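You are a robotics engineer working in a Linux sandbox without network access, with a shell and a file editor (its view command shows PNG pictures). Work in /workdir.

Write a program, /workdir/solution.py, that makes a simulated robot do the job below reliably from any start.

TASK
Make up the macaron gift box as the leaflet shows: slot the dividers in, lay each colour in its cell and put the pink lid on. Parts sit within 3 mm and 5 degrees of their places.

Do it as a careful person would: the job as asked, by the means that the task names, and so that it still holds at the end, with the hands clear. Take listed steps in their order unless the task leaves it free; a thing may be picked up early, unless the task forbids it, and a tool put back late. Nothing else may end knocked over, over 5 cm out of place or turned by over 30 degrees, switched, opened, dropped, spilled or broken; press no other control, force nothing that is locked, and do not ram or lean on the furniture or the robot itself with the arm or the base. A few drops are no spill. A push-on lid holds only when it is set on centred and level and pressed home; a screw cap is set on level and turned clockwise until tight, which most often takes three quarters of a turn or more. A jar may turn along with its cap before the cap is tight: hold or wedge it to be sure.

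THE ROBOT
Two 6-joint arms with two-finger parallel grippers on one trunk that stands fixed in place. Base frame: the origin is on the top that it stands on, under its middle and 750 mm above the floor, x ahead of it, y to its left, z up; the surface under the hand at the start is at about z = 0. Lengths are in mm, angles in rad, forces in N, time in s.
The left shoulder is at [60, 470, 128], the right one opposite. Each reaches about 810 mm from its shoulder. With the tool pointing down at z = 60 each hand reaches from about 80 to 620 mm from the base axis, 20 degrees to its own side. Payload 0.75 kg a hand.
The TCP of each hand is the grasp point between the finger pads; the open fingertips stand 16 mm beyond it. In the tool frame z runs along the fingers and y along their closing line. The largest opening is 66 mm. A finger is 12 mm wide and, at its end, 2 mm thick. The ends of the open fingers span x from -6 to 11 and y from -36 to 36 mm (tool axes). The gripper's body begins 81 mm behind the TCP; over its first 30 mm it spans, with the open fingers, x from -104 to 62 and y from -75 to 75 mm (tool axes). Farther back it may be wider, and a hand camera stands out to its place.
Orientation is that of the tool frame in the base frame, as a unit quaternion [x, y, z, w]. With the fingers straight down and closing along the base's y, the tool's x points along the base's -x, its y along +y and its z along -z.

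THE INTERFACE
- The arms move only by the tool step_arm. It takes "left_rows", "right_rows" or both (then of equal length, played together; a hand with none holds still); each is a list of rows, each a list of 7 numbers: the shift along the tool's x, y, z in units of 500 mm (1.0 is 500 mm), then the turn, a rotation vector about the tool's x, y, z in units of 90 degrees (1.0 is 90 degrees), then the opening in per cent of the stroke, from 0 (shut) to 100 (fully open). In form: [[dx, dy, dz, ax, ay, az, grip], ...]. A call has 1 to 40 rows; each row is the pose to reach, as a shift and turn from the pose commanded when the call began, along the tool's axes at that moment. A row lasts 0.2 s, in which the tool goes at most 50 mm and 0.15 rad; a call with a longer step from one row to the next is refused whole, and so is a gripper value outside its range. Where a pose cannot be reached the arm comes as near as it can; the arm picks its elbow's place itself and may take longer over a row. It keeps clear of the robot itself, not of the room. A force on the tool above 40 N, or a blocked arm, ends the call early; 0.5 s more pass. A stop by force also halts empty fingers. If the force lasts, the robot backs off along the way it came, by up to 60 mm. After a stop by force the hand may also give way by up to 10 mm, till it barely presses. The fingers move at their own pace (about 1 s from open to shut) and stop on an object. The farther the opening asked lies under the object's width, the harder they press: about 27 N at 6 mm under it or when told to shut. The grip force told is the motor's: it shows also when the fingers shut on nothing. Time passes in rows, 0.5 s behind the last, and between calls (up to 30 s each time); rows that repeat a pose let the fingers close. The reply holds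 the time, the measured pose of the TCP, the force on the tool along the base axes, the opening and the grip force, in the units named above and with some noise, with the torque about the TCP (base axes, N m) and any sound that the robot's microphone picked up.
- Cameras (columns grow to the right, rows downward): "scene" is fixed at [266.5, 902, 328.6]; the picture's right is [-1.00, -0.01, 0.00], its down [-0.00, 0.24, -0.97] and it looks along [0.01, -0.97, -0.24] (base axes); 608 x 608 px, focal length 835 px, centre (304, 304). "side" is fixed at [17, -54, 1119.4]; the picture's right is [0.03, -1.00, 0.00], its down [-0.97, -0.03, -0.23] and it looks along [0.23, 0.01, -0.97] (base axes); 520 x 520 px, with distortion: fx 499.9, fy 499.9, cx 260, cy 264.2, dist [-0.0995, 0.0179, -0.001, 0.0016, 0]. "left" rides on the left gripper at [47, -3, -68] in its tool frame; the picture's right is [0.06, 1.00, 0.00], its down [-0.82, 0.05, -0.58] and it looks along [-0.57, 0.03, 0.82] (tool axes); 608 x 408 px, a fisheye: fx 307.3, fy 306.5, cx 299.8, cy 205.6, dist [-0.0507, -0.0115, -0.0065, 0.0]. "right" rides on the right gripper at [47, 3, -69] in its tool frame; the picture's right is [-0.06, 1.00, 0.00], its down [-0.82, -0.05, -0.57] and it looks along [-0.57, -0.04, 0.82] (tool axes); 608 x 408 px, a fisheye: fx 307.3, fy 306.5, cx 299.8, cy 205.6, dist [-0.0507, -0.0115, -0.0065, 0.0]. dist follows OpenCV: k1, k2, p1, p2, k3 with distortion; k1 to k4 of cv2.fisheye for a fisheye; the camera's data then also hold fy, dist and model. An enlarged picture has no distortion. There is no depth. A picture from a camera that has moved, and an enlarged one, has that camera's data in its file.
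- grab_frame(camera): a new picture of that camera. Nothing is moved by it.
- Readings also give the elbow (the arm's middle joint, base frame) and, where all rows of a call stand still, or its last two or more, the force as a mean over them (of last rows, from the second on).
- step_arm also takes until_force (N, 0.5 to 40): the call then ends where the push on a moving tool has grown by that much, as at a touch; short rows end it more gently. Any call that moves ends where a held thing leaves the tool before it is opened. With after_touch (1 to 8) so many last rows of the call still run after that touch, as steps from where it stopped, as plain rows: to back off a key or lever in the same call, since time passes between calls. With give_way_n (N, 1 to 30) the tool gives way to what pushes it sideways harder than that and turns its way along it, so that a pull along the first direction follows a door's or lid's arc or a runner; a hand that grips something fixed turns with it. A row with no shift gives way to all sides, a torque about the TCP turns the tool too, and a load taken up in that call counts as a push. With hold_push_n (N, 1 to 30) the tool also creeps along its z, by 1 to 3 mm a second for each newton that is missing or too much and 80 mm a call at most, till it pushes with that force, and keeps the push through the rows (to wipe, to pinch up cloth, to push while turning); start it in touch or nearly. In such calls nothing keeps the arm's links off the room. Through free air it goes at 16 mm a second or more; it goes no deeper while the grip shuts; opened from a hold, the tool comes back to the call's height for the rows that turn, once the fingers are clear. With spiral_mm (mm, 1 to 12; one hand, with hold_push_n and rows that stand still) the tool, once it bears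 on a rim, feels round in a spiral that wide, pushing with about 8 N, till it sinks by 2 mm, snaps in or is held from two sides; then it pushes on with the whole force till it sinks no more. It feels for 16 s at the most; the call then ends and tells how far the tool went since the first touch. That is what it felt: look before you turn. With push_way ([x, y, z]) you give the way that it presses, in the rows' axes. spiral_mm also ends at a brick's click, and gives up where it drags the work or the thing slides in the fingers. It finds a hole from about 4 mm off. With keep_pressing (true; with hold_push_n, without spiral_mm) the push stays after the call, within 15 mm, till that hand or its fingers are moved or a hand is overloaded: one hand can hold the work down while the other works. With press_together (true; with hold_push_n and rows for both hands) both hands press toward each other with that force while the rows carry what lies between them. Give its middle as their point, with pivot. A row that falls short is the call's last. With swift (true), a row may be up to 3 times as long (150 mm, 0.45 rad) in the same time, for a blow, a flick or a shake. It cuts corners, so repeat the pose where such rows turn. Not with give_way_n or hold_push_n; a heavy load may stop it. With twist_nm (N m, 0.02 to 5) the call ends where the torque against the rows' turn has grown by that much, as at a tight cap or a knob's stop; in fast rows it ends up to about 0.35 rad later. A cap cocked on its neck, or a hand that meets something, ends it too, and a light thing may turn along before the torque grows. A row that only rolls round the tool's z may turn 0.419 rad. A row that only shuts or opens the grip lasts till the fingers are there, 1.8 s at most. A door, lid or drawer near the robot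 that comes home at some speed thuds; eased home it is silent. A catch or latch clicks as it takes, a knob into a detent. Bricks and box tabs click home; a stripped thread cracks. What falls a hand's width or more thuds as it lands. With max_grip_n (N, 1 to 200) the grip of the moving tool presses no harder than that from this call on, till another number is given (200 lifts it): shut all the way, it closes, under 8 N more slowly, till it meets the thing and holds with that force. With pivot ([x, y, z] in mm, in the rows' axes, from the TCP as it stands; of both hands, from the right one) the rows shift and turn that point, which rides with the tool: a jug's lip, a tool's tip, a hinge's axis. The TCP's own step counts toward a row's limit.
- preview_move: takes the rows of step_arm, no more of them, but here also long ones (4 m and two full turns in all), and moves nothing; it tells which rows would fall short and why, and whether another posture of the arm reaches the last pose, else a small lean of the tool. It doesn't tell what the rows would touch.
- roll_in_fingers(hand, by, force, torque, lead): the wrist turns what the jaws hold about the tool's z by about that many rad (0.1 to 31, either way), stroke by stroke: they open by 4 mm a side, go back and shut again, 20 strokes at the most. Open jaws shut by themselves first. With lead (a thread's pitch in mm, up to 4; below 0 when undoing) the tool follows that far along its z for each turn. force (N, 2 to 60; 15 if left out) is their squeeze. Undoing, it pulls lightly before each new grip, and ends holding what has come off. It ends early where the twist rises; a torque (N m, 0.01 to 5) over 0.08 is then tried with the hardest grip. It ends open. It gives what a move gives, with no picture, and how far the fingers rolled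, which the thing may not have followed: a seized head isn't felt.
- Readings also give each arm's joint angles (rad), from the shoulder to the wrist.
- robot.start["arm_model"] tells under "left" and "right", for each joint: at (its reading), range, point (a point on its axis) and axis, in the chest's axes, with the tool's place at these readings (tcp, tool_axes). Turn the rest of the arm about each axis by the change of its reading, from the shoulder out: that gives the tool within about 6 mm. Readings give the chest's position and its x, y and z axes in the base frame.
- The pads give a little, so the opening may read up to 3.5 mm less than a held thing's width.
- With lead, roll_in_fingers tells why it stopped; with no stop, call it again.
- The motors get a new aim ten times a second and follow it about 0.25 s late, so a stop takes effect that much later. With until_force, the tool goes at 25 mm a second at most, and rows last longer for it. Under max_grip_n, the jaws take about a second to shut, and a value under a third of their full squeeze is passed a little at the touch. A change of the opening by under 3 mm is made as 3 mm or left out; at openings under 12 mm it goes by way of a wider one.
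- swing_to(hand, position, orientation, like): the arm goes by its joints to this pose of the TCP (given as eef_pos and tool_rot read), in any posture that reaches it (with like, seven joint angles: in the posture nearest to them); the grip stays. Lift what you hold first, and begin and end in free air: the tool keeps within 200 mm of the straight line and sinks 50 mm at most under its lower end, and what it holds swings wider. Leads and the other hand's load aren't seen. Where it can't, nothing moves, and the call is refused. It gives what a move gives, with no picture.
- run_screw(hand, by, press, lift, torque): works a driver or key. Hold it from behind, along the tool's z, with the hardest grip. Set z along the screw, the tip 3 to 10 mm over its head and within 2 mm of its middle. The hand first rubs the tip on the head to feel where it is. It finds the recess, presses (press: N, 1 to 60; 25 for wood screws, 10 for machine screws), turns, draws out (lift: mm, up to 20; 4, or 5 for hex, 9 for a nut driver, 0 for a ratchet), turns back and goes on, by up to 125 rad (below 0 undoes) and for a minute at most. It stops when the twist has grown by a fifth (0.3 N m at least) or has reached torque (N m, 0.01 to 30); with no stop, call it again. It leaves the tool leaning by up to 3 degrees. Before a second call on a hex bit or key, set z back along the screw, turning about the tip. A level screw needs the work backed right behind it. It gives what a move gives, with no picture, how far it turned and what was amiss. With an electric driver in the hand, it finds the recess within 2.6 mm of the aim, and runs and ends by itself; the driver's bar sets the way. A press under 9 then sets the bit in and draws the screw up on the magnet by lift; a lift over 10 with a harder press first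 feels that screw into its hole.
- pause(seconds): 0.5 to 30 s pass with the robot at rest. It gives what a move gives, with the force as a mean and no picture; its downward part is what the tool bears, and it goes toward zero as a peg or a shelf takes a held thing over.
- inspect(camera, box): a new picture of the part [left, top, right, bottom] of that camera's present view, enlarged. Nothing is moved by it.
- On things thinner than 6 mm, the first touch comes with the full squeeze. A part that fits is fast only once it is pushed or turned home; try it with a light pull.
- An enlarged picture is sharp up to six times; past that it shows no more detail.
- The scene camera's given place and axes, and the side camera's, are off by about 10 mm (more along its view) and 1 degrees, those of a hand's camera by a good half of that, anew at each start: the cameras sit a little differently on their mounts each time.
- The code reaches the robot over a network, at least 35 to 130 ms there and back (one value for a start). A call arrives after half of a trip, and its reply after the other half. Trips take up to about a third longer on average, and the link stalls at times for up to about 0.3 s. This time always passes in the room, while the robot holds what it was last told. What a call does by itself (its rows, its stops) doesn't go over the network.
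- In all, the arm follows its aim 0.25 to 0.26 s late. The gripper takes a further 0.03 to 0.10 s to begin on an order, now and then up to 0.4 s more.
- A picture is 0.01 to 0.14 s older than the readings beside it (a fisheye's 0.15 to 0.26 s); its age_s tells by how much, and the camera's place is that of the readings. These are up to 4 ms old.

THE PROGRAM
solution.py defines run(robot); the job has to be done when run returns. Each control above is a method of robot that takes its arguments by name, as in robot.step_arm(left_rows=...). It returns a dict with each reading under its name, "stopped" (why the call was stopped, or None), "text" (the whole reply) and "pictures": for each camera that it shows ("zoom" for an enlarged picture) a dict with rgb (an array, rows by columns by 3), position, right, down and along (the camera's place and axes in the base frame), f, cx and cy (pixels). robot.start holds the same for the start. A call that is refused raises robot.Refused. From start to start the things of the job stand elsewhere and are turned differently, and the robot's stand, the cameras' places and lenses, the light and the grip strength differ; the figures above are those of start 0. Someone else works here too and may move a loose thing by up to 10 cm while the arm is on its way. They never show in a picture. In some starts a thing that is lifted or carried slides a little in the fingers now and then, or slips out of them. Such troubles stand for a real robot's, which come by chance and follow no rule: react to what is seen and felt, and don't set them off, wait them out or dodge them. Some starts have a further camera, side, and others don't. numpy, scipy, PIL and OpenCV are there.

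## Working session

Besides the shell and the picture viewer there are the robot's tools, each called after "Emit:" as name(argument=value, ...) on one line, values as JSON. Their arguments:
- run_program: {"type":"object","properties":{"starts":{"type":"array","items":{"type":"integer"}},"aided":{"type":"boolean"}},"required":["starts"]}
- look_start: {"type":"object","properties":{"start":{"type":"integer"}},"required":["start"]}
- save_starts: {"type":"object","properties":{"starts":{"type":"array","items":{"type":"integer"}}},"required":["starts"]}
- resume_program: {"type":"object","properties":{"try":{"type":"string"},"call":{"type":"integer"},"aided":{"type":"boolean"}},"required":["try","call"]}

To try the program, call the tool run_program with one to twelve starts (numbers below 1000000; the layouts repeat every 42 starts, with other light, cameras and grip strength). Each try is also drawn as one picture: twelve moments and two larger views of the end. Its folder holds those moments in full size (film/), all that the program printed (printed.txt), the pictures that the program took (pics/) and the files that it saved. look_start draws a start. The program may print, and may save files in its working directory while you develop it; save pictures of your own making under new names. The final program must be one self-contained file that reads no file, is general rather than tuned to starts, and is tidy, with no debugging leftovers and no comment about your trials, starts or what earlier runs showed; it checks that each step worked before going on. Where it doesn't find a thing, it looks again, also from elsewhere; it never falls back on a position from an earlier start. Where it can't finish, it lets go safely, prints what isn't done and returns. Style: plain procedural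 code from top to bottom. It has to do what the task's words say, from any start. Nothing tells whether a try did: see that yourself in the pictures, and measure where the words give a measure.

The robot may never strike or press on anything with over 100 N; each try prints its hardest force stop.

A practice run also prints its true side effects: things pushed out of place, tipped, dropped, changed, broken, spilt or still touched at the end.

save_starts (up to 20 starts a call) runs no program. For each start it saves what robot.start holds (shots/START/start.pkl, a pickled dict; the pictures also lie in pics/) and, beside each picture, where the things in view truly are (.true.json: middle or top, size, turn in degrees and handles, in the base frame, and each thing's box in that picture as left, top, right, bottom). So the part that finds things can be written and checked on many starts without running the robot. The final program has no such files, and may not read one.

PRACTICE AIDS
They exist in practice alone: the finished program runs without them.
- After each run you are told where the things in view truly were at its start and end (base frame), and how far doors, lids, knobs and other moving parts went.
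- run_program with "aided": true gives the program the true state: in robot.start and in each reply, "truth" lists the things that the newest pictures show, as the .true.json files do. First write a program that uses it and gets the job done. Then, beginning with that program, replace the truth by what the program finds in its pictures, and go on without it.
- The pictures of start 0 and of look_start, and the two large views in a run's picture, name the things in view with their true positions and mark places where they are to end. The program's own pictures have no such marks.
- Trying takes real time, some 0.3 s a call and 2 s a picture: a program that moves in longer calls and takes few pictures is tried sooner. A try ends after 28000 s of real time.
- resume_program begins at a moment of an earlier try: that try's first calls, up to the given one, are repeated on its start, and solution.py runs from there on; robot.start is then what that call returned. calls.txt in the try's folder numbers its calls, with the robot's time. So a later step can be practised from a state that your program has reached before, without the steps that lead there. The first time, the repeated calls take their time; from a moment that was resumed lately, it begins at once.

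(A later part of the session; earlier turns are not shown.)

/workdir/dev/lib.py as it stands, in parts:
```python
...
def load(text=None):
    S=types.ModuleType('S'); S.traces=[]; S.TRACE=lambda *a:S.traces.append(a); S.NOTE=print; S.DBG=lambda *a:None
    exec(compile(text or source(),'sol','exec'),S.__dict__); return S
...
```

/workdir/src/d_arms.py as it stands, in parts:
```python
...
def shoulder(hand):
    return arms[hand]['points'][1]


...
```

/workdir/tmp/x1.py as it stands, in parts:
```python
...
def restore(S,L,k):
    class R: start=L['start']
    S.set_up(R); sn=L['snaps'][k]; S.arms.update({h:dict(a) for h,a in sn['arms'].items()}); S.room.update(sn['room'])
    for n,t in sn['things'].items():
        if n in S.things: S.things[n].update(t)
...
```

```bash
cd /workdir; sed -n 400,800p src/f_handling.py; cat src/z_run.py
```

```text
        place(name, thing['pose'] @ HALF_TURNS[1])
    lean = np.sign(within[0, 3] * within[1, 3]) * np.pi / 4
    poses = [upright((300, y, 95), heading + turn) @ frame(turn=(lean, 0, 0))
             for y in (-130, -60, 0) for heading in (0.2, 0, -0.2) for turn in (0, np.pi)]
    poses = [pose for pose in poses if pose[1, 2] * shoulder(taker)[1] > 0 and reachable(giver, [tool_for(name, pose)])]
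    options = [[drawn_back(pose @ DIVIDER_GRIP, 55), pose @ DIVIDER_GRIP] for pose in poses]
    pose = poses[easiest(taker, options, [pose[1, 3] / 40 for pose in poses])]
    park(robot, taker)
    require(travel(robot, giver, tool_for(name, pose), 85, 20), f'the {giver} hand does not reach the other')
    travel(robot, taker, thing['pose'] @ frame((0, 60 * np.sign(lean), 0)) @ drawn_back(DIVIDER_GRIP, 100))
    require(sight(taker, (8, 8, 8, 0.06, 0.06, 0.06), 0.55), f'the {name} is not to be seen')
    take(robot, taker, name, DIVIDER_GRIP, sight, 14, 200, (0.35, 4))
    arms[giver]['load'] = None
    thing['taken_at'] = raised(in_box(SEATS[name]), RIM - FLOOR) @ DIVIDER_GRIP
    set_fingers(robot, giver, 36)
    lift_off(robot, giver)
    park(robot, giver)


def line_up_divider(robot, name, seat):
    """Holds a divider just over its slot, and measures it there from above and from the side."""
    hand, ready = things[name]['on'], pitched(name, seat, 2.3, 7, 13)
    for _ in range(3):
        move(robot, hand, tool_for(name, in_box(ready)), 15)
        square_up(hand, name, DIVIDER_GRIP)
        require(refine(take_view(robot, hand), 'box', (3, 3, 1, 0.005, 0.005, 0.02)), 'the box has moved')
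        require(watch(robot, name, (5, 0.3, 5, 0.005, 0.08, 0.003)), f'the {name} is not to be seen in the fingers')
        if np.abs(twist(inverse(ready) @ against_box(name)) * (1, 1, 1, 50, 100, 100)).max() < 3:
            return True
    return False


def feed_divider(robot, name, seat):
    """Dips a divider's near end between its ribs and keeps it against the wall while the far end follows.

    The box slides along a little. It is drawn away from its middle, so that it doesn't turn.
    """
    inside = RIM - FLOOR - 2.5
    carry(robot, name, in_box(pitched(name, seat, 2.3, -6, 13)))
    if end_heights(name)[0] > inside:
        return False
    outward = apply(seat, (-half_length(name), 0, -FLOOR)) / half_length(name)
    for _ in range(2):
        for draw, slope in ((1.5, 12), (5, 1)):
            carry(robot, name, in_box(frame(draw * outward) @ pitched(name, seat, -0.5, -6, slope)), 1.5)
        view = take_view(robot, things[name]['on'])
        if not (refine(view, 'box', (4, 4, 1, 0.005, 0.005, 0.02)) and watch(robot, name, DIVIDER_SLACK)):
            return False
        NOTE('fed', end_heights(name))  #dev
        if end_heights(name).max() < inside:
            return True
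    return False


def press_home(robot, name, seat):
    """Pushes a held divider down its slot. Returns whether it is seen to reach the floor."""
    for depth in (1.5, 4):
        carry(robot, name, raised(in_box(seat), -depth))
        watch(robot, name, DIVIDER_SLACK, 0.25)
        if end_heights(name).max() < 2.3:
            return True
    return False


def insert_divider(robot, name, seat, over):
    """Carries a held divider over the box, and works it into its slot."""
    bring_over_box(robot, name, over, 70)
    for _ in range(4):
        if line_up_divider(robot, name, seat) and feed_divider(robot, name, seat) and press_home(robot, name, seat):
            return
        NOTE('again', end_heights(name))  #dev
        draw_out(robot, name, 55)
    raise RuntimeError(f'the {name} did not go in')


def slot_in(robot, anew, name):
    if things[name]['on'] in (None, 'box'):
        recognise_in_slot(robot, name)
    for _ in range(2):
        if things[name]['on'] is None:
            pick_up_divider(robot, name)
    require(things[name]['on'], f'the {name} is upside down')
    if things[name]['on'] in HANDS and things[name]['width'] > 10:
        hand_over(robot, name)
    hand = 'left' if things[name]['on'] == 'left' else 'right'
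    if anew:
        find(robot, hand, 'box')
    bring_box_within_reach(robot)
    if anew and things[name]['on'] == 'rack':
        find(robot, 'right', 'rack', UNSURE)
    seats = [SEATS[name] @ turn for turn in HALF_TURNS]
    ways = [[pitched(name, seat, 48.5 - half_length(name), 45, 13), pitched(name, seat, 2.3, 20, 13)] for seat in seats]
    choice = easiest(hand, [[in_box(pose) @ DIVIDER_GRIP for pose in way] for way in ways])
    seat, (over, near) = seats[choice], ways[choice]
    post_watcher(robot, hand, in_box(near) @ DIVIDER_GRIP)
    if things[name]['on'] == 'rack':
        fetch_divider(robot, name, in_box(over) @ DIVIDER_GRIP)
    if things[name]['on'] == 'box':
        place(name, in_box(seat))
        take(robot, hand, name, DIVIDER_GRIP, lambda: look(robot, hand, 'box'), 12, 200, (0.35, 4))
        press_home(robot, name, seat)
    else:
        insert_divider(robot, name, seat, over)
    let_go(robot, name, 14)
    require(watch(robot, name, (2, 0.5, 4, 0.01, 0.04, 0.005), 0.25), f'the {name} is not to be seen in its slot')
    NOTE('left at', end_heights(name))  #dev
    require(end_heights(name).max() < 2.5, f'the {name} stands too high')
    place(name, in_box(seat))
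    things[name]['on'] = 'box'
    look(robot, hand, 'box')


def check_dividers(robot, anew):
    """Makes sure that the dividers are still in their slots after the fingers have worked between them."""
    find(robot, 'left', 'box')
    missing = list(SEATS)
    for turn, aside in ((0, 0), (0, 50), (np.pi / 2, 0)):
        hover(robot, 'left', 'box', turn, aside)
        view = take_view(robot, 'left')
        refine(view, 'box', (4, 4, 2, 0.005, 0.005, 0.02))
        NOTE('dividers', [round(fit(view, name, (1, 1, 2, 0.01, 0.02, 0.01))[1], 2) for name in SEATS])  #dev
        missing = [name for name in missing if fit(view, name, (1, 1, 2, 0.01, 0.02, 0.01))[1] < 0.3]
        if not missing:
            return
    raise RuntimeError(f'the {missing[0]} is no longer in its slot')


# ---------------------------------------------------------------- the macarons

MACARONS = {f'{COLOUR_NAMES[colour]} macaron {1 + (cell[1] < 0)}': cell for cell, colour in PLAN.items()}
LEANS = (0, 0.1, 0.2, 0.3)
MACARON_GRIPS = [pointing((4 * lean, 0, MACARON_HEIGHT - 11.5), 0, lean) for lean in LEANS]
DIAGONALS = np.pi / 4 * np.array((1, 5, 3, 7))


def off_centre(name, cell):
    """How far a macaron is from the middle of a cell's floor."""
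    return against_box(name)[:3, 3] - (cell + (FLOOR,))


def cell_round(name):
    """The cell in which a macaron lies, if any."""
    return next((cell for cell in PLAN if np.linalg.norm(off_centre(name, cell)) < 12), None)


def finger_room(name, tool):
    """How near the fingers come to the box and the other macarons when they stand open round one."""
    tips = apply(tool, [(3, -31, 16), (3, 31, 16)])
    others = [thing['pose'][:2, 3] for other, thing in things.items() if 'macaron' in other and other != name]
    outside = np.abs(apply(inverse(things['box']['pose']), tips)[:, :2]) - (102, 52)
    return min(np.linalg.norm(tips[:, None, :2] - others, axis=2).min() - 20, outside.max(1).min())


def most_upright(tools, height):
    """The index of the tool pose that leans least, of those that the left arm reaches up to a height over them."""
    options = [[raised(tool, height)] for tool in tools]
    return easiest('left', options, [200 * np.hypot(*tool[:2, 2]) for tool in tools])


def measure_macaron(robot, name, slack):
    """Measures a macaron and the box in one picture. Returns whether both are about where expected."""
    view = take_view(robot, 'left')
    return refine(view, 'box', (4, 4, 2, 0.005, 0.005, 0.02)) and refine(view, name, slack + LEVEL, 0.3)


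def nudge_macaron(robot, name, cell):
    """Shuts the fingers loosely on a macaron along a diagonal of its cell, which slides it to the middle."""
    headings = DIAGONALS[2:] if np.prod(off_centre(name, cell)[:2]) > 0 else DIAGONALS[:2]
    grips = [pointing(cell + (RIM - 1.5,), heading, lean) for heading in headings for lean in LEANS]
    grip = grips[most_upright([in_box(grip) for grip in grips], 20)]
    arms['left']['opening'] = 47
    travel(robot, 'left', raised(in_box(grip), 15))
    for _ in range(2):
        require(measure_macaron(robot, name, (3, 3, 0.3)), f'the {name} is no longer where it was')
        settle(robot, 'left', in_box(grip), (0.7, 1.2), 5)
    set_fingers(robot, 'left', 40.5, 3)
    set_fingers(robot, 'left', 46)
    lift_off(robot, 'left')
    place(name, in_box(frame(cell + (FLOOR,))))


def centre_macaron(robot, name, cell, tolerance):
    """Sees to it that a macaron lies flat in the middle of a cell."""
    for _ in range(4):
        require(measure_macaron(robot, name, (3, 3, 0.3)), f'the {name} is not to be seen in its cell')
        NOTE('lies', cell, off_centre(name, cell))  #dev
        if np.linalg.norm(off_centre(name, cell)) < tolerance:
            return
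        nudge_macaron(robot, name, cell)
    raise RuntimeError(f'the {name} is not in the middle of its cell')


def fetch_macaron(robot, name, grip, work):
    """Takes a macaron with the fingers clear of its neighbours, or in two corners if it fell into a cell."""
    cell, headings, opening = cell_round(name), np.arange(24) * np.pi / 12, 56
    if cell:
        centre_macaron(robot, name, cell, 1.9)
        headings, opening = heading_of(things['box']['pose']) + DIAGONALS, 46
    poses = [upright(things[name]['pose'][:3, 3], heading) for heading in headings]
    options = [[raised(pose @ grip, 55), pose @ grip, work] for pose in poses]
    costs = [2 * np.clip(14 - finger_room(name, option[0]), 0, 20) for option in options]
    place(name, poses[easiest('left', options, costs)])
    take(robot, 'left', name, grip, lambda: look(robot, 'left', name), opening, 3, (36, 43))
    rise(robot, 'left', 58, 10)


def is_by_trunk(name):
    """Whether a macaron has rolled so near the trunk that an upright hand has no room over it."""
    return not cell_round(name) and trunk_room(pointing(middle_of(name), bearing('left', middle_of(name)))) < 25


def free_macaron(robot, name):
    """Takes an awkwardly lying macaron where the fingers shut on nothing else, and lays it flat on a free spot.

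    By the trunk, the hand faces and leans away from it.
    """
    spaces = free_room(robot, 'left', [name])
    pose, points = things[name]['pose'], outline(name, things[name]['pose'])
    facing, leans = (middle_of(name) - TRUNK_FOOT, [-0.4]) if is_by_trunk(name) else (pose[:, 2], [0, 0.15, 0.3])
    plans, costs = [], []
    for turn, height, lean in product(np.arange(-8, 8) * np.pi / 8, (-1, 5), leans):
        tool = pointing(middle_of(name) + (0, 0, height), np.arctan2(facing[1], facing[0]) + turn, lean)
        opening = np.ptp(points @ tool[:3, 1]) + 6
        closing = finger_space(name, tool, *np.arange(MACARON_HEIGHT, opening, 2.5))
        cramp = 10 * max(0, 2 - finger_space(name, tool, opening)) + 50 * max(0, 1 - closing)
        wedge = abs(tool[:3, 1] @ pose[:3, 2]) * np.linalg.norm(np.cross(tool[:3, 1], pose[:3, 2]))
        skew = 60 * abs(turn) if lean < 0 else 25 * wedge + 100 * lean
        if closing > 0:
            plans.append((tool, opening))
            costs.append(cramp + skew + height)
    require(plans, f'the fingers have no room round the {name}')
    tool, opening = plans[easiest('left', [[raised(tool, 55), tool] for tool, _ in plans], costs)]
    NOTE('plan', inverse(pose)[:3, :3] @ tool[:3, 1], apply(tool, FINGERTIP) - middle_of(name), opening, [round(c) for c, p in zip(costs, plans) if p[0] is tool], round(min(costs)), against_box(name)[:3, 3])  #dev
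    take(robot, 'left', name, inverse(pose) @ tool,
         lambda: refine(take_view(robot, 'left'), name, (3, 3, 2, 0.03, 0.03, 0.01), 0.3), opening, 3, (20, 46))
    rise(robot, 'left', 75, 10)
    lay_flat(robot, name, spaces, 0.75)


def recognise_in_cell(robot, name):
    """Notes if a macaron is seen flat on the box's floor, where the walls hide too much of it to measure a tilt."""
    x, y, z = apply(inverse(things['box']['pose']), middle_of(name))
    if abs(x) < 100 and abs(y) < 50 and z < 22.5:
        pose, share = fit(take_view(robot, 'left'), name, (4, 4, 1) + LEVEL, in_box(frame((x, y, FLOOR))))
        NOTE('in cell', name, round(share, 2))  #dev
        if share > 0.6:
            place(name, pose)


def locate_macaron(robot, name):
    """Finds a macaron, and sees to it that it lies flat where an upright hand can take it."""
    for _ in range(3):
        find(robot, 'left', name)
        study(robot, 'left', name)
        recognise_in_cell(robot, name)
        if abs(things[name]['pose'][2, 2]) > 0.97 and not is_by_trunk(name):
            return place(name, frame(middle_of(name) - (0, 0, MACARON_HEIGHT / 2)))
        free_macaron(robot, name)
    raise RuntimeError(f'the {name} does not lie flat')


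def lower_macaron(robot, name, seat):
    """Carries a macaron low over the table and lowers it into its cell, with the fingers in two of the corners."""
    cell = MACARONS[name]
    bring_over_box(robot, name, raised(seat, 40), 57)
    move(robot, 'left', tool_for(name, raised(in_box(seat), 33)), 15)
    require(measure_macaron(robot, name, (5, 0.5, 5)), f'the {name} is not to be seen over its cell')
    carry(robot, name, raised(in_box(seat), 12))
    for _ in range(3):
        settle(robot, 'left', tool_for(name, raised(in_box(seat), 1.5)), (0.8, 1.2), 5)
        require(measure_macaron(robot, name, (2, 0.5, 2)), f'the {name} is not to be seen in its cell')
        NOTE('release', off_centre(name, cell))  #dev
        if np.linalg.norm(off_centre(name, cell)[:2]) < 1.2 and off_centre(name, cell)[2] < 3.5:
            break
    if off_centre(name, cell)[2] > 6:
        put_back(robot, 'left')
        raise RuntimeError(f'the {name} did not go into its cell')
    let_go(robot, name, 44)
    place(name, in_box(seat))


def plan_macaron(name, seats):
    """One of some seats for a macaron, and the most upright grip that reaches both the macaron and that seat."""
    position = things[name]['pose'][:3, 3]
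    above = raised(upright(position, bearing('left', position)), 75)
    plans = [(seat, grip) for grip in MACARON_GRIPS if reachable('left', [above @ grip]) for seat in seats]
    return plans[most_upright([in_box(seat) @ grip for seat, grip in plans], 95)]


def lay_macaron(robot, anew, name):
    """Lays a macaron in its cell or, if it lies there already, makes sure that it does so well."""
    cell, thing = MACARONS[name], things[name]
    if anew:
        find(robot, 'left', 'box')
    if (anew or is_unseen(name)) and thing['on'] != 'left':
        thing['on'] = None
        locate_macaron(robot, name)
    bring_box_within_reach(robot)
    park(robot, 'right')
    seats = [upright(cell + (FLOOR,), heading) for heading in DIAGONALS]
    tools = [tool_for(name, in_box(seat)) for seat in seats] if thing['on'] == 'left' else []
    if any(reachable('left', [raised(tool, 75)]) for tool in tools):
        lower_macaron(robot, name, seats[most_upright(tools, 75)])
    else:
        if thing['on'] == 'left':
            put_back(robot, 'left')
        seat, grip = plan_macaron(name, seats)
        work = raised(in_box(seat) @ grip, 66)
        NOTE('lean', name, round(np.hypot(*grip[:2, 2]), 2), np.linalg.norm((in_box(seat)[:3, 3] - shoulder('left'))[:2]).round())  #dev
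        if cell_round(name) == cell:
            travel(robot, 'left', work)
        else:
            fetch_macaron(robot, name, grip, work)
            lower_macaron(robot, name, seat)
    thing['on'] = 'box'
    centre_macaron(robot, name, cell, 2.6 if anew else 1.9)


# ---------------------------------------------------------------- the lid

LID_GRIP = pointing((0, 0, LID_HEIGHT + 3.5), np.pi / 2)
LID_SLACK = (5, 5, 5, 0.04, 0.04, 0.04)


def lid_offsets(seat):
    """How far the lid's lower corners are from their places: the most sideways, and the most in height."""
    corners = np.array([(x, y, 0) for x in (-105, 105) for y in (-55, 55)])
    misses = apply(inverse(seat) @ against_box('lid'), corners) - corners
    return np.abs(misses[:, :2]).max(), misses[:, 2].max()


def lid_sits(robot, seat):
    """Whether the left camera sees the lid all the way down on the box."""
    seen = watch(robot, 'lid', LID_SLACK, 0.4)
    NOTE('lid', np.array(lid_offsets(seat)))  #dev
    return seen and lid_offsets(seat)[0] < 6 and lid_offsets(seat)[1] < 3


def fetch_lid(robot, work, slack):
    options = [[raised(things['lid']['pose'] @ turn @ LID_GRIP, 55), work] for turn in HALF_TURNS]
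    place('lid', things['lid']['pose'] @ HALF_TURNS[easiest('right', options)])
    take(robot, 'right', 'lid', LID_GRIP, lambda: look(robot, 'right', 'lid', slack), 40, 200, (8, 25))
    rise(robot, 'right', 85, 10)


def put_lid_on(robot, anew):
    if anew and things['lid']['on'] != 'right':
        find(robot, 'right', 'lid', UNSURE)
    covered = things['lid']['on'] != 'right' and np.linalg.norm(against_box('lid')[:2, 3]) < 105
    if anew and not covered:
        find(robot, 'left', 'box')
    seats = [frame((0, 0, PLINTH)) @ turn for turn in HALF_TURNS]
    works = [[raised(in_box(seat) @ LID_GRIP, 45)] for seat in seats]
    choice = easiest('right', works)
    seat, work = seats[choice], works[choice][0]
    post_watcher(robot, 'right', work)
    if covered and lid_sits(robot, nearest_turn(seat, against_box('lid'), 2)):
        return
    if things['lid']['on'] != 'right':
        fetch_lid(robot, work, ASKEW if anew else RESTING)
    require(travel(robot, 'right', tool_for('lid', raised(in_box(seat), 42)), 80, 25), 'the box is out of reach')
    for _ in range(4):
        require(watch(robot, 'lid', LID_SLACK), 'the lid and the box are not both to be seen')
        NOTE('lid', np.array(lid_offsets(seat)))  #dev
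        if lid_offsets(seat)[0] < 1.6 and lid_offsets(seat)[1] < 34:
            break
        settle(robot, 'right', tool_for('lid', raised(in_box(seat), 29)), pace=10)
    for height in (12, -2, -10, 0):
        carry(robot, 'lid', raised(in_box(seat), height))
        watch(robot, 'lid', LID_SLACK, 0.4)
        NOTE('lid', np.array(lid_offsets(seat)))  #dev
        require(lid_offsets(seat)[1] < max(height, 0) + 6, 'the lid caught on the rim')
    let_go(robot, 'lid', 34)
    require(lid_sits(robot, seat), 'the lid does not sit on the box')


# ---------------------------------------------------------------- the job

def set_up(robot):
    """Starts afresh, with the things that are yet to be found far under the table."""
    for store in (arms, things, sightings):
        store.clear()
    room.update(wall=-570, reach=UPRIGHT_REACH, watcher='left', post=None)
    for hand in HANDS:
        set_up_arm(robot, hand)
    add_thing('trunk', trunk_shape(), frame(TRUNK_FOOT))
    add_thing('box', box_shape(), UNSEEN)
    add_thing('lid', lid_shape(), UNSEEN)
    add_thing('rack', rack_shape(), UNSEEN)
    for row, name in enumerate(SEATS):
        shape = divider_shape(48.5, [0], False) if row else divider_shape(98.5, [-50, 0, 50], True)
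        add_thing(name, shape, UNSEEN @ frame((0, 48 - 32 * row, 8)), 'rack')
    for name, cell in MACARONS.items():
        add_thing(name, macaron_shape(PLAN[cell]), UNSEEN)
    add_thing('black macaron', macaron_shape(FINGER), UNSEEN)


def look_round(robot, anew):
    """Calibrates both arms on the things, and notes where the macarons seem to be."""
    if anew:
        sightings.clear()
    find_wall(survey(robot, 'right', ['box', 'rack', 'lid']))
    views = survey(robot, 'left', ['box'])
    for name in [name for name in things if 'macaron' in name]:
        place(name, (candidates(views, name) + [UNSEEN])[0])
        NOTE('spot', name, things[name]['pose'][:3, 3])  #dev


def withdraw(robot):
    """Lifts both hands off the work, and draws the empty ones back. A box in the hand is set down."""
    for hand in sorted(HANDS, key=lambda hand: things[hand]['pose'][2, 3]):
        if arms[hand]['load'] == 'box':
            put_back(robot, hand)
        if arms[hand]['load']:
            rise(robot, hand, 85, 10)
        else:
            lift_off(robot, hand)
            park(robot, hand)


def leave(robot, anew):
    """Puts back what the hands still hold, and takes them clear of the work."""
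    withdraw(robot)
    for hand in HANDS:
        if arms[hand]['load']:
            put_back(robot, hand)
            park(robot, hand)


def attempt(robot, step, *arguments):
    """Does a step, and begins it anew with a fresh look where something goes wrong. Returns whether it is done."""
    for number in range(7):
        try:
            if number:
                withdraw(robot)
            step(robot, number > 0, *arguments)
            return True
        except (RuntimeError, ValueError, IndexError, cv2.error, robot.Refused) as trouble:
            print(f'Trouble: {trouble}.')
            NOTE('TROUBLE', trouble, '' if type(trouble) is RuntimeError else _tb.format_exc())  #dev
    return False


def run(robot):
    set_up(robot)
    steps = [('finding the things', look_round)]
    steps += [(f'the {name}', slot_in, name) for name in SEATS]
    steps += [(f'the {name}', lay_macaron, name) for name in MACARONS]
    steps += [(f'the last look at the {name}', lay_macaron, name) for name in MACARONS]
    steps += [('the last look at the dividers', check_dividers), ('the lid', put_lid_on)]
    while steps and attempt(robot, *steps[0][1:]):
        steps.pop(0)
    attempt(robot, leave)
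    steps = steps[:1]  #dev
    print('Not done: ' + ', '.join(step[0] for step in steps) + '.' if steps else 'The gift box is made up.')
```

```bash
cd /workdir; grep -n -i -E "wall|blocked|TROUBLE|box move" runs/054_start40/notes.txt | head -40; ls runs/054_start40; sed -n '40,46p;128,136p;354,360p' runs/054_start40/calls.txt | cut -c1-300
```

```text
7:[25] wall -608
19:[44] cut short right stopped in row 8 (right hand): the arm was blocked; the commanded pose is now the measured one 
20:[49] box move right [266.89 -10.33  -0.39] [210.  10.   0.] 0.0 534.6980643316375
32:[93] TROUBLE practice 
41:[132] cut short right stopped in row 10 (right hand): the arm was blocked; the commanded pose is now the measured one 
42:[133] cut short right stopped in row 6 (right hand): the arm was blocked (upper arm on something outside); the commanded pose is now the measured one 
115:[196] TROUBLE the long divider did not go in 
151:[257] TROUBLE practice 
174:[318] TROUBLE practice 
183:[357] cut short right stopped in row 13 (right hand): the arm was blocked (upper arm on something outside); the commanded pose is now the measured one 
184:[357] TROUBLE the short divider 3 is out of reach 
199:[390] TROUBLE practice 
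calls.txt
film
film.png
log.pkl
notes.txt
pics
printed.txt
solution.py
40 130.9 s grab_frame
41 136.4 s step_arm
42 136.5 s grab_frame
43 146.8 s step_arm
44 149.1 s step_arm
45 149.2 s grab_frame
46 153.7 s step_arm
128 328.9 s grab_frame
129 334.2 s step_arm
130 334.3 s grab_frame
131 340.1 s step_arm
132 343.2 s step_arm
133 345.5 s step_arm
134 354.8 s step_arm
135 355.8 s step_arm
136 355.9 s grab_frame
354 679.0 s step_arm
355 680.4 s step_arm
356 681.4 s step_arm
357 685.0 s step_arm
358 686.7 s step_arm
359 692.5 s step_arm
360 695.4 s step_arm
```

```bash
cd /workdir; for d in runs/04[2-9]* runs/05*; do c=$(grep -c -i "blocked" $d/calls.txt 2>/dev/null); w=$(grep -m1 " wall " $d/notes.txt 2>/dev/null | awk '{print $NF}'); echo -n "$(basename $d):$c/$w  "; done; echo; cat dev/build.sh; ls dev tmp | head -80
```

```text
042_start100:0/  042_start111:0/  042_start112:0/  042_start113:0/  042_start114:0/  042_start121:0/  042_start133:0/  042_start68:0/  042_start81:0/  042_start82:0/  042_start83:0/  042_start95:0/  043_start133:0/-636  043_start75:0/-652  043_start80:0/-660  044_start80:0/  045_start133:0/-640  045_start75:0/-652  045_start78:0/-604  045_start80:0/-660  046_start133:0/-640  046_start72:0/-608  046_start77:0/-656  046_start79:0/-652  046_start88:0/-596  046_start93:0/-644  047_start133:0/-640  047_start71:0/-656  047_start79:0/-652  047_start85:0/-648  047_start88:0/-596  047_start90:0/-648  048_start133:0/-640  048_start71:0/-656  048_start79:0/-652  048_start85:0/-648  048_start88:0/-596  048_start90:0/-648  049_start20:0/-644  049_start27:0/-648  049_start3:0/-604  049_start90:0/-648  050_start14:0/-640  050_start27:0/-648  050_start33:0/-648  050_start9:0/-644  051_start12:0/-604  051_start133:0/-640  051_start30:0/-612  052_start17:0/-608  052_start36:0/-604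  052_start5:0/-592  053_start22:0/-608  053_start36:0/-604  053_start5:0/-596  053_start8:0/-604  054_start22:0/-608  054_start40:0/-608  054_start8:0/-608  
#!/bin/bash
# build.sh final | build.sh ["resume=('run',k), first='short divider 2', ..."]
cd /workdir
if [ "$1" = final ]; then cat src/*.py | grep -v '#dev$' > solution.py; else cat src/*.py dev/hook.py > solution.py; echo "_CFG.update($1)" >> solution.py; fi
python3 -m py_compile solution.py && wc -l solution.py
dev:
base0.py
build.sh
calib.py
errs.py
hook.py
kin.py
lib.py
plot.py
rec.sh
show.py
truth.py
v1.py

tmp:
a.png
an1.py
b.png
big.py
boxcal.pkl
cal2.pkl
col.py
e1.py
e10.py
e11.py
e12.py
e13.py
e14.py
e15.py
e16.py
e17.py
e18.py
e19.py
e2.py
e20.py
e3.py
e4.py
e5.py
e6.py
e7.py
e8.py
e9.py
ed.py
f1.py
fing.pkl
g1.py
g2.py
g3.py
g4.py
g5.py
g6.py
h1.py
h2.py
h3.py
h4.py
h5.py
incell.pkl
j1.py
j2.py
j3.py
j4.py
k1.py
k2.py
kdata.pkl
leaf.pkl
m.py
m1.png
m2.png
m3.png
mont.py
o1.py
pole.npy
px.py
q1.py
q2.py
q3.py
q4.py
q5.py
q6.py
q7.py
```

```bash
cd /workdir; cat dev/hook.py; cat tmp/x1.py | head -40; cat tmp/x3.py; sed -n 1,60p runs/054_start40/notes.txt | cut -c1-200
```

```text
# ---- development harness
import pickle as _pk, time as _time, copy as _copy, traceback as _tb
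np.set_printoptions(precision=2, suppress=True, linewidth=200)
_LOG = dict(calls=[], notes=[], fits=[], errs=[], snaps=[])
_CFG = dict(resume=None, first=None, last=None, drop=None, tries=7, anew=True)
def NOTE(*a):
    s = '[%d] ' % len(_LOG['calls']) + ' '.join(str(x) for x in a); _LOG['notes'].append(s)
def ERR(hand, goal, touching, distance):
    a = arms[hand]; _LOG['errs'].append((len(_LOG['calls']), hand, distance, difference(things[hand]['pose'], true_tool(hand, goal)[0]), goal - a['angles'], touching))
def TRACE(view, name, samples, scores, r, share, change):
    _LOG['fits'].append((len(_LOG['calls']), name, dict(pixels=samples['pixels'].astype(np.float32), normals=samples['normals'].astype(np.float32)), scores.astype(np.float16), r.astype(np.float16), share, change))
def _snap():
    return dict(arms={h: dict(a, balks=list(a['balks'])) for h, a in arms.items()}, room=dict(room), n=len(sightings),
                things={n: {k: v for k, v in t.items() if k != 'shape'} for n, t in things.items()})
_DROP = {}
def _practice_drop(k):
    """Opens the fingers on purpose somewhere along a carry."""
    hand = 'left' if 'left_rows' in k else 'right'; name = arms[hand]['load']; cfg = _CFG['drop']
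    if not name or not cfg or not any(w in name for w in cfg['names']): return False
    if name not in _DROP and cfg.get('near'):
        total = np.linalg.norm(k[hand + '_rows'][-1][:2]) * 500
        if total < 80: return False
        _DROP[name] = max(10, total - _RNG.uniform(*cfg['near']))
    if name not in _DROP: _DROP[name] = _RNG.uniform(*cfg['range'][_RNG.integers(len(cfg['range']))]) if _RNG.random() < cfg.get('p', 1) else np.inf
    rows = np.array(k[hand + '_rows']); path = np.cumsum(np.linalg.norm(np.diff(np.r_[[np.zeros(3)], rows[:, :3] * 500], axis=0), axis=1))
    if path[-1] < _DROP[name]: _DROP[name] -= path[-1]; return False
    i = int(np.searchsorted(path, _DROP[name])); _DROP[name] = np.inf
    rows = np.r_[rows, rows[-1:], rows[-1:]][:i + 3]; rows[i:, 6] = min(100, (things[name]['width'] + 7) / .66)
    k[hand + '_rows'] = rows.tolist(); NOTE('PRACTICE DROP', name); return True
class _Proxy:
    def __init__(s, robot, start): s._r = robot; s.start = start; s.Refused = robot.Refused; _LOG['start'] = start
    def __getattr__(s, n):
        def call(**k):
            _LOG['snaps'].append(_snap())
            drop = n == 'step_arm' and _practice_drop(k)
            try: r = getattr(s._r, n)(**k)
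            except Exception as e:
                _LOG['calls'].append((n, k, {'refused': str(e)}, {})); raise
            if drop:
                hand = 'left' if 'left_rows' in k else 'right'; note_readings(r); r = dict(r, stopped='the held thing left the tool')
                _FAKE.append((hand, twist(inverse(read_tool(hand, arms[hand]['command'])[0] @ frame(np.array(k[hand + '_rows'][-1][:3]) * 500, np.array(k[hand + '_rows'][-1][3:6]) * np.pi / 2)) @ read_tool(hand, arms[hand]['angles'] + .5 * droop(hand, arms[hand]['angles']))[0])))
                row = (_FAKE[-1][1] / np.repeat((500, np.pi / 2), 3)).tolist() + [k[hand + '_rows'][-1][6]]
                r = dict(s._r.step_arm(**{hand + '_rows': [row]}), stopped='the held thing left the tool'); _LOG['extra'] = _LOG.get('extra', []) + [len(_LOG['calls']) + 1]
            _LOG['calls'].append((n, k, r, {a: (t['pose'].copy(), t['on']) for a, t in things.items()})); return r
        return call
_FAKE = []
_run, _set_up, _attempt = run, set_up, attempt
def set_up(robot):
    _set_up(robot)
    if _CFG['resume']:
        L, k = _OLD, _CFG['resume'][1]
        if 'snaps' in L:
            S = L['snaps'][k]; arms.update(S['arms']); room.update(S['room']); sightings.extend(L['sightings'][:S['n']])
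            for n, t in S['things'].items(): things[n].update(t)
        else:
            arms.update(L['arms']); room['wall'] = -600
            for n, (p, on) in L['things'].items(): things[n].update(pose=p, on=on, touches=9)
_STATE = dict(on=None, off=False)
def attempt(robot, step, *a):
    label = a[0] if a else step.__name__
    if step is leave: return _attempt(robot, step, *a)
    if _STATE['off']: return True
    if _CFG['first'] and not _STATE['on']:
        if label != _CFG['first']: return True
        _STATE['on'] = True; real = step
        step = lambda robot, anew, *a: real(robot, anew or _CFG['anew'], *a)
    count = [0]; inner = step
    def limited(robot, anew, *a):
        count[0] += 1
        if count[0] > _CFG['tries']: raise KeyboardInterrupt
        return inner(robot, anew, *a)
    try: done = _attempt(robot, limited, *a)
    except KeyboardInterrupt: done = False
    if label == _CFG['last']: _STATE['off'] = True
    return done
def run(robot):
    global _OLD, _RNG
    t0 = _time.process_time(); start = robot.start
    if _CFG['resume']: _OLD = _pk.load(open('/workdir/runs/%s/log.pkl' % _CFG['resume'][0], 'rb')); start = _OLD['start']
    _RNG = np.random.default_rng(int(abs(start['left_eef_pos'][0] * 1000 + start['right_eef_pos'][1] * 10)) + _CFG.get('seed', 0))
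    try: _run(_Proxy(robot, start))
    except Exception: NOTE(_tb.format_exc()); print('CRASH', _tb.format_exc()[-600:])
    NOTE('cpu', round(_time.process_time() - t0)); _LOG['arms'] = arms; _LOG['sightings'] = sightings; _LOG['snaps'].append(_snap())
    _LOG['things'] = {a: (t['pose'].copy(), t['on']) for a, t in things.items()}
    _pk.dump(_LOG, open('log.pkl', 'wb'))
    open('notes.txt', 'w').write('\n'.join(_LOG['notes']) + '\n')
def DBG(*a): pass
_study, _FLIPPED = study, set()
def study(robot, hand, name):
    ok = _study(robot, hand, name)
    if _CFG.get('flip') and name in SEATS and name not in _FLIPPED and things[name]['pose'][2, 2] > .6:
        _FLIPPED.add(name); place(name, things[name]['pose'] @ frame((0, 0, DIVIDER_HEIGHT), (np.pi, 0, 0))); NOTE('PRACTICE FLIP', name)
    return ok
_places, _centre, _NUDGED = places_for_box, centre_macaron, set()
def places_for_box(spaces):
    P = _places(spaces)
    if _CFG.get('far'):
        Q = [p for p in P if _CFG['far'][0] < stretch(p, 'left') < _CFG['far'][1] and leeway(p, 999) > 15]
        i = int(_RNG.integers(max(1, len(Q) // 4))); return Q[i:] or P
    return P
def centre_macaron(robot, name, cell, tolerance):
    if _CFG.get('nudge') and name not in _NUDGED and np.linalg.norm((apply(things['box']['pose'], cell + (0,)) - shoulder('left'))[:2]) > 578:
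        _NUDGED.add(name); measure_macaron(robot, name, (3, 3, 0.3)); NOTE('PRACTICE NUDGE', off_centre(name, cell))
        try: nudge_macaron(robot, name, cell)
        except RuntimeError as e: NOTE('nudge failed', e)
    _centre(robot, name, cell, tolerance)
_lay, _STRAYED = lay_macaron, set()
def lay_macaron(robot, anew, name):
    if name in _CFG.get('stray', ()) and name not in _STRAYED:
        _STRAYED.add(name); park(robot, 'right'); spaces = free_room(robot, 'left'); R = _CFG['stray'][name]
        spots = [upright(shoulder('left') * (1, 1, 0) + (R * np.cos(a), R * np.sin(a), 0), a) for a in np.radians(np.arange(-80, -50, 1))]
        spot = max(spots, key=lambda p: min(45, room_round(p[None, :3, 3], spaces)) - p[0, 3] / 100)
        fetch_macaron(robot, name, MACARON_GRIPS[3], raised(spot @ MACARON_GRIPS[3], 60))
        travel(robot, 'left', tool_for(name, raised(spot, 40)), 60); carry(robot, name, raised(spot, 2)); let_go(robot, name, 50)
        NOTE('PRACTICE STRAY', name, spot[:3, 3]); place(name, UNSEEN); raise RuntimeError('practice')
    _lay(robot, anew, name)
_lay2, _TRUNKED = lay_macaron, set()
def lay_macaron(robot, anew, name):
    if name in _CFG.get('trunk', ()) and name not in _TRUNKED:
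        _TRUNKED.add(name); bring_box_within_reach(robot); park(robot, 'right'); spaces = free_room(robot, 'left')
        for _ in range(200):
            a, R = np.radians(_RNG.uniform(-45, 75)), _RNG.choice([76, 76, 80, 90, 105, 125])
            spot = upright((R * np.cos(a) - 8, R * np.sin(a), 0), a); grip = pointing((0, 0, 14), 0, -0.4)
            if finger_space(name, spot @ grip, 52) > 3 and np.abs(apply(inverse(things['box']['pose']), spot[:3, 3])[:2] / (132, 82)).max() > 1 and reachable('left', [spot @ grip, raised(spot @ grip, 60)]): break
        fetch_macaron(robot, name, grip, raised(spot @ grip, 60))
        travel(robot, 'left', tool_for(name, raised(frame(60 * spot[:3, 0]) @ spot, 60)), 75); travel(robot, 'left', tool_for(name, raised(frame(12 * spot[:3, 0]) @ spot, 50)), 60)
        settle(robot, 'left', tool_for(name, raised(frame(12 * spot[:3, 0]) @ spot, 8))); carry(robot, name, raised(spot, 2)); let_go(robot, name, 50)
        NOTE('PRACTICE TRUNK', name, spot[:3, 3]); place(name, in_box(frame((0, 0, 44)))); raise RuntimeError('practice')
    _lay2(robot, anew, name)
_attempt2 = attempt
def attempt(robot, step, *a):
    if a and any(w in a[0] for w in _CFG.get('skip', ())): return True
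    return _attempt2(robot, step, *a)

_lower, _WRONG = lower_macaron, set()
def lower_macaron(robot, name, seat):
    if _CFG.get('wrong') and name not in _WRONG and empty_cells():
        _WRONG.add(name); cells = [c for c in empty_cells() if c == MACARONS[name] or np.linalg.norm(np.subtract(c, MACARONS[name])) < 75]
        cell = cells[_RNG.integers(len(cells))]; spot = seat.copy(); spot[:2, 3] = cell + _RNG.uniform(-1, 1, 2) * _CFG['wrong']
        if reachable('left', [tool_for(name, in_box(raised(spot, 40)))]):
            bring_over_box(robot, name, raised(spot, 40), 57); move(robot, 'left', tool_for(name, in_box(raised(spot, 32))), 15)
            arms['left']['load'] = things[name]['on'] = None; set_fingers(robot, 'left', 50); NOTE('PRACTICE WRONG', name, cell, spot[:2, 3] - cell)
            raise RuntimeError('practice')
    _lower(robot, name, seat)
_feed, _SLOTTED = feed_divider, set()
def feed_divider(robot, name, seat):
    if _CFG.get('slotdrop') and name not in _SLOTTED:
        _SLOTTED.add(name); hand = things[name]['on']; way = _RNG.choice(_CFG['slotdrop'])
        if way == 'dip': carry(robot, name, in_box(pitched(name, seat, 2.3, -6, 13)))
        if way == 'level': carry(robot, name, in_box(pitched(name, seat, 0.5, 3, 0)))
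        if way == 'fed': _feed(robot, name, seat)
        arms[hand]['load'] = things[name]['on'] = None; set_fingers(robot, hand, 9); NOTE('PRACTICE SLOTDROP', name, way)
        raise RuntimeError('practice')
    return _feed(robot, name, seat)
import sys; sys.path.insert(0,'/workdir/dev'); from lib import *
import re, os
def restore(S,L,k):
    class R: start=L['start']
    S.set_up(R); sn=L['snaps'][k]; S.arms.update({h:dict(a) for h,a in sn['arms'].items()}); S.room.update(sn['room'])
    for n,t in sn['things'].items():
        if n in S.things: S.things[n].update(t)
if __name__=='__main__':
  out=[]
  for d in sorted(glob.glob('/workdir/runs/04[3-8]_*')):
    if not os.path.exists(d+'/notes.txt'): continue
    ev=[(int(m[1]),m[2]) for m in re.finditer(r'\[(\d+)\] fallen 3 (\w+ macaron \d)',open(d+'/notes.txt').read())]
    if not ev: continue
    L=pickle.load(open(d+'/log.pkl','rb')); S=load(); S.NOTE=lambda *a:None
    for k,name in ev:
        restore(S,L,k); rel=S.apply(S.inverse(S.things['box']['pose']),S.middle_of(name))
        if np.abs(rel[:2]/(105,55)).max()>1: continue
        views=[]
        for j in [j for j in range(k,k-12,-1) if L['calls'][j-1][0]=='grab_frame'][:3][::-1]:
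            restore(S,L,j-1); views.append(S.as_view('left',L['calls'][j-1][2]['pictures']['left']))
        restore(S,L,k-1); before=S.things[name]['pose']; restore(S,L,k)
        out.append(dict(run=d[-12:],k=k,name=name,views=views,start=L['start'],snap=L['snaps'][k],before=before))
        print(d[-12:],k,name,rel,S.things[name]['pose'][2,2].round(2))
  pickle.dump(out,open('/workdir/tmp/incell.pkl','wb'))
import sys; sys.path.insert(0,'/workdir/dev'); from lib import *
ims=[]
for arg in sys.argv[2:]:
    run,a,b=arg.split(':'); L=pickle.load(open(f'/workdir/runs/{run}/log.pkl','rb'))
    for i in range(int(a),int(b)+1):
        n,k,r,_=L['calls'][i-1]
        if n in('grab_frame','inspect'):
            im=list(r['pictures'].values())[0]['rgb'][...,::-1].copy(); cv2.putText(im,f'{run[-7:]} {i} {k["camera"]}',(4,26),0,.8,(0,255,255),2); ims.append(im)
cols=int(sys.argv[1]); print(len(ims)); sheet(ims,cols,size=1500//cols)
[11] calibrated 1 0.05 0.1
[17] calibrated 4 1.01 2.6
[19] calibrated 5 1.02 2.7
[21] calibrated 6 1.17 3.8
[23] calibrated 7 1.09 3.8
[25] calibrated 8 1.09 4.5
[25] wall -608
[36] calibrated 9 1.03 4.5
[42] calibrated 12 0.92 4.4
[42] spot blue macaron 1 [284. 256.   4.]
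[42] spot beige macaron 1 [212. 268.   4.]
[42] spot red macaron 1 [296. 324.   4.]
[42] spot orange macaron 1 [356. 236.   4.]
[42] spot red macaron 2 [368. 308.   4.]
[42] spot orange macaron 2 [224. 340.   4.]
[42] spot blue macaron 2 [240. 416.   4.]
[42] spot beige macaron 2 [312. 396.   4.]
[42] spot black macaron [380. 372.   4.]
[44] cut short right stopped in row 8 (right hand): the arm was blocked; the commanded pose is now the measured one 
[49] box move right [266.89 -10.33  -0.39] [210.  10.   0.] 0.0 534.6980643316375
[59] take box 1.9 [-0.47  0.26  0.41]
[61] carry [-0.96  1.36  0.4   0.12  0.04  0.32] 1.9
[62] carry [-0.26  1.04 -0.05  0.24 -0.14  0.36] 1.9
[74] refine right long divider 0.89 [-0.68  0.71 -0.03  0.31  0.02 -0.31]
[77] refine right long divider 0.88 [ 1.18 -2.05  0.09 -1.19 -0.01  0.41]
[83] take long divider 0.8 [0.19 0.23 1.17]
[89] refine right box 1.0 [ 0.24  0.39  0.51 -0.03 -0.03 -0.01]
[90] watch box 0.99 [ 4.74  3.38 -2.19  0.54  0.19  0.3 ]
[90] refine left long divider 0.99 [-0.74  0.16  0.35 -0.09 -0.28 -0.28]
[91] carry [ 0.62  0.11 -1.2   0.04 -0.13  0.23] 0.8
[93] PRACTICE SLOTDROP long divider level
[93] TROUBLE practice 
[103] in slot long divider 0.94 [ 1.78 -1.04] [17.52  2.38]
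[106] fallen 1 long divider 1.0 [208.1   10.75  25.33] [-0.11  0.02  0.99] 0.0
[112] fallen 3 long divider 0.96 [208.13  10.79  25.5 ] [-0.11  0.01  0.99] -0.0
[112] plan 2 0.95
[114] refine left long divider 0.9 [-0.26  1.42 -0.15  2.89 -0.04  0.05]
[116] refine left long divider 0.68 [ 2.25 -1.33  0.35 -2.98 -0.05  0.37]
[125] take long divider 0.8 [-1.6   0.81 -0.07]
[128] hanging 0 stayed 1.0
[132] cut short right stopped in row 10 (right hand): the arm was blocked; the commanded pose is now the measured one 
[133] cut short right stopped in row 6 (right hand): the arm was blocked (upper arm on something outside); the commanded pose is now the measured one 
[138] refine left box 0.99 [ 1.24  0.31 -0.63  0.03 -0.06  0.03]
[139] watch box 0.98 [-2.6  -3.08  2.85  0.12  0.12  0.19]
[139] refine right long divider 0.87 [-2.09  0.01  0.07  0.04  0.44 -0.01]
[140] carry [ 2.56 -0.25 -0.78  0.21  0.33 -0.25] 0.8
[141] carry [ 5.26  0.8  -0.14 -0.03  0.26 -0.49] 0.8
[142] carry [ 6.24  2.34  1.8   0.2  -0.14 -0.36] 0.8
[143] refine left box 1.0 [ 1.95 -0.79  0.19  0.   -0.03  0.04]
[144] watch box 0.98 [ 0.57  1.22 -1.86 -0.42 -0.17 -0.28]
[144] refine right long divider 0.66 [ 0.96 -0.24  1.   -0.21 -1.47  0.21]
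[144] fed [15.83 22.47]
[145] carry [ 5.03  0.7  -0.47  0.06  0.16 -0.62] 0.8
[146] carry [ 6.72  2.28  2.14  0.4  -0.24 -0.48] 0.8
[147] refine left box 0.99 [ 2.41 -0.49 -0.17  0.01  0.    0.07]
[148] watch box 0.99 [-0.55  0.44 -0.14  0.01 -0.01  0.04]
[148] refine right long divider 0.65 [ 0.05 -0.1   0.39 -0.2  -1.19 -0.05]
[148] fed [16.28 22.19]
[148] again [16.28 22.19]
[151] hanging 0 stayed 1.0
```

```bash
cd /workdir; cat > tmp/y1.py <<'E'
import sys; sys.path.insert(0,'/workdir/dev'); from lib import *
sys.path.insert(0,'/workdir/tmp'); from x1 import restore
L=pickle.load(open('/workdir/runs/054_start40/log.pkl','rb')); S=load(); S.NOTE=lambda *a:None
np.set_printoptions(precision=2,suppress=True,linewidth=200)
rows=[]
for i,(n,k,r,_) in enumerate(L['calls'],1):
    if 'right_elbow' in r: rows.append((i,n,'right_rows' in k,np.array(r['right_elbow']),np.array(r['right_eef_pos']),np.array(r['right_joint angles']),r.get('stopped'),np.array(r['right_force'])))
for i,n,m,e,p,a,st,f in rows:
    if m and (e[1]<-500 or st): print(i,e,p,a,f,st)
restore(S,L,44); print(S.shoulder('right'), S.room)
print(L['calls'][132][2]['text'])
E
python3 tmp/y1.py
```

```text
44 [  12.1 -513.   427.1] [ 227.8 -311.1  228.9] [ 0.72 -0.41  0.    1.97  0.04  1.6   0.79] [0.7 1.6 0.1] stopped in row 8 (right hand): the arm was blocked; the commanded pose is now the measured one
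132 [ -13.9 -513.1  422.1] [ 243.6 -368.6  187.6] [ 0.52 -0.48  0.    2.17 -0.02  1.47  0.46] [1.7 0.4 1. ] stopped in row 10 (right hand): the arm was blocked; the commanded pose is now the measured one
133 [   1.1 -512.   424.9] [ 244.7 -346.9  179.3] [ 0.62 -0.43  0.    2.16 -0.04  1.43  0.54] [-0.2  1.3 -0.2] stopped in row 6 (right hand): the arm was blocked (upper arm on something outside); the commanded pose is now the measured one
357 [ -15.9 -512.9  421. ] [ 228.8 -363.2  162.1] [ 0.52 -0.48  0.    2.25  0.05  1.41  0.97] [-1.7 -0.2 -0.9] stopped in row 13 (right hand): the arm was blocked (upper arm on something outside); the commanded pose is now the measured one
363 [  37.  -511.   429.9] [ 162.1 -269.4  197.2] [ 1.05 -0.35  0.    2.04  0.06  1.58  0.48] [1.  2.2 0.8] None
367 [  42.  -508.1  431. ] [ 141.  -271.7   92.2] [ 1.13 -0.33  0.    2.39  0.06  1.14  2.14] [1.5 0.2 1.1] None
377 [  46.9 -500.1  431.9] [ 140.1 -272.6   68.2] [ 1.15 -0.3   0.    2.45  0.04  1.02  2.15] [ 0.2 -0.3 -1.7] None
378 [  40.8 -512.1  430.1] [ 139.9 -272.9   87.4] [ 1.15 -0.35  0.    2.42  0.04  1.1   2.15] [-0.4 -0.4 -2.5] None
[  60.1 -469.9  127.8] {'wall': np.int64(-608), 'reach': 562, 'watcher': 'left', 'post': None}
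clock: 345.5
left_eef_pos: [300.9, 426.0, 202.5]
left_tool_rot: [0.019, 0.999, 0.025, 0.018]
left_force: [-0.3, 0.4, 0.1]
left_ft_torque: [0.02, 0.0, 0.0]
left_finger_gap: 0.8
left_grasp_force: 31.4
left_joint angles: [0.227, -0.389, 0.0, 2.049, -0.058, 1.459, 0.195]
left_elbow: [3.1, 482.8, 428.1]
right_eef_pos: [244.7, -346.9, 179.3]
right_tool_rot: [-0.045, 0.999, -0.02, 0.006]
right_force: [-0.2, 1.3, -0.2]
right_ft_torque: [0.03, -0.06, -0.02]
right_finger_gap: 65.9
right_grasp_force: 0.0
right_joint angles: [0.625, -0.435, 0.0, 2.161, -0.04, 1.428, 0.538]
right_elbow: [1.1, -512.0, 424.9]
right joints allow a turn about the tool's z of: [2.443, -3.491]
the right upper arm leant on something, up to 30 N
chest position: [0.1, 0.1, 127.8]
chest axes: [[1.0, 0.0, 0.0], [0.0, 1.0, 0.0], [0.0, 0.0, 1.0]]
stops so far: 3
stopped in row 6 (right hand): the arm was blocked (upper arm on something outside); the commanded pose is now the measured one
```

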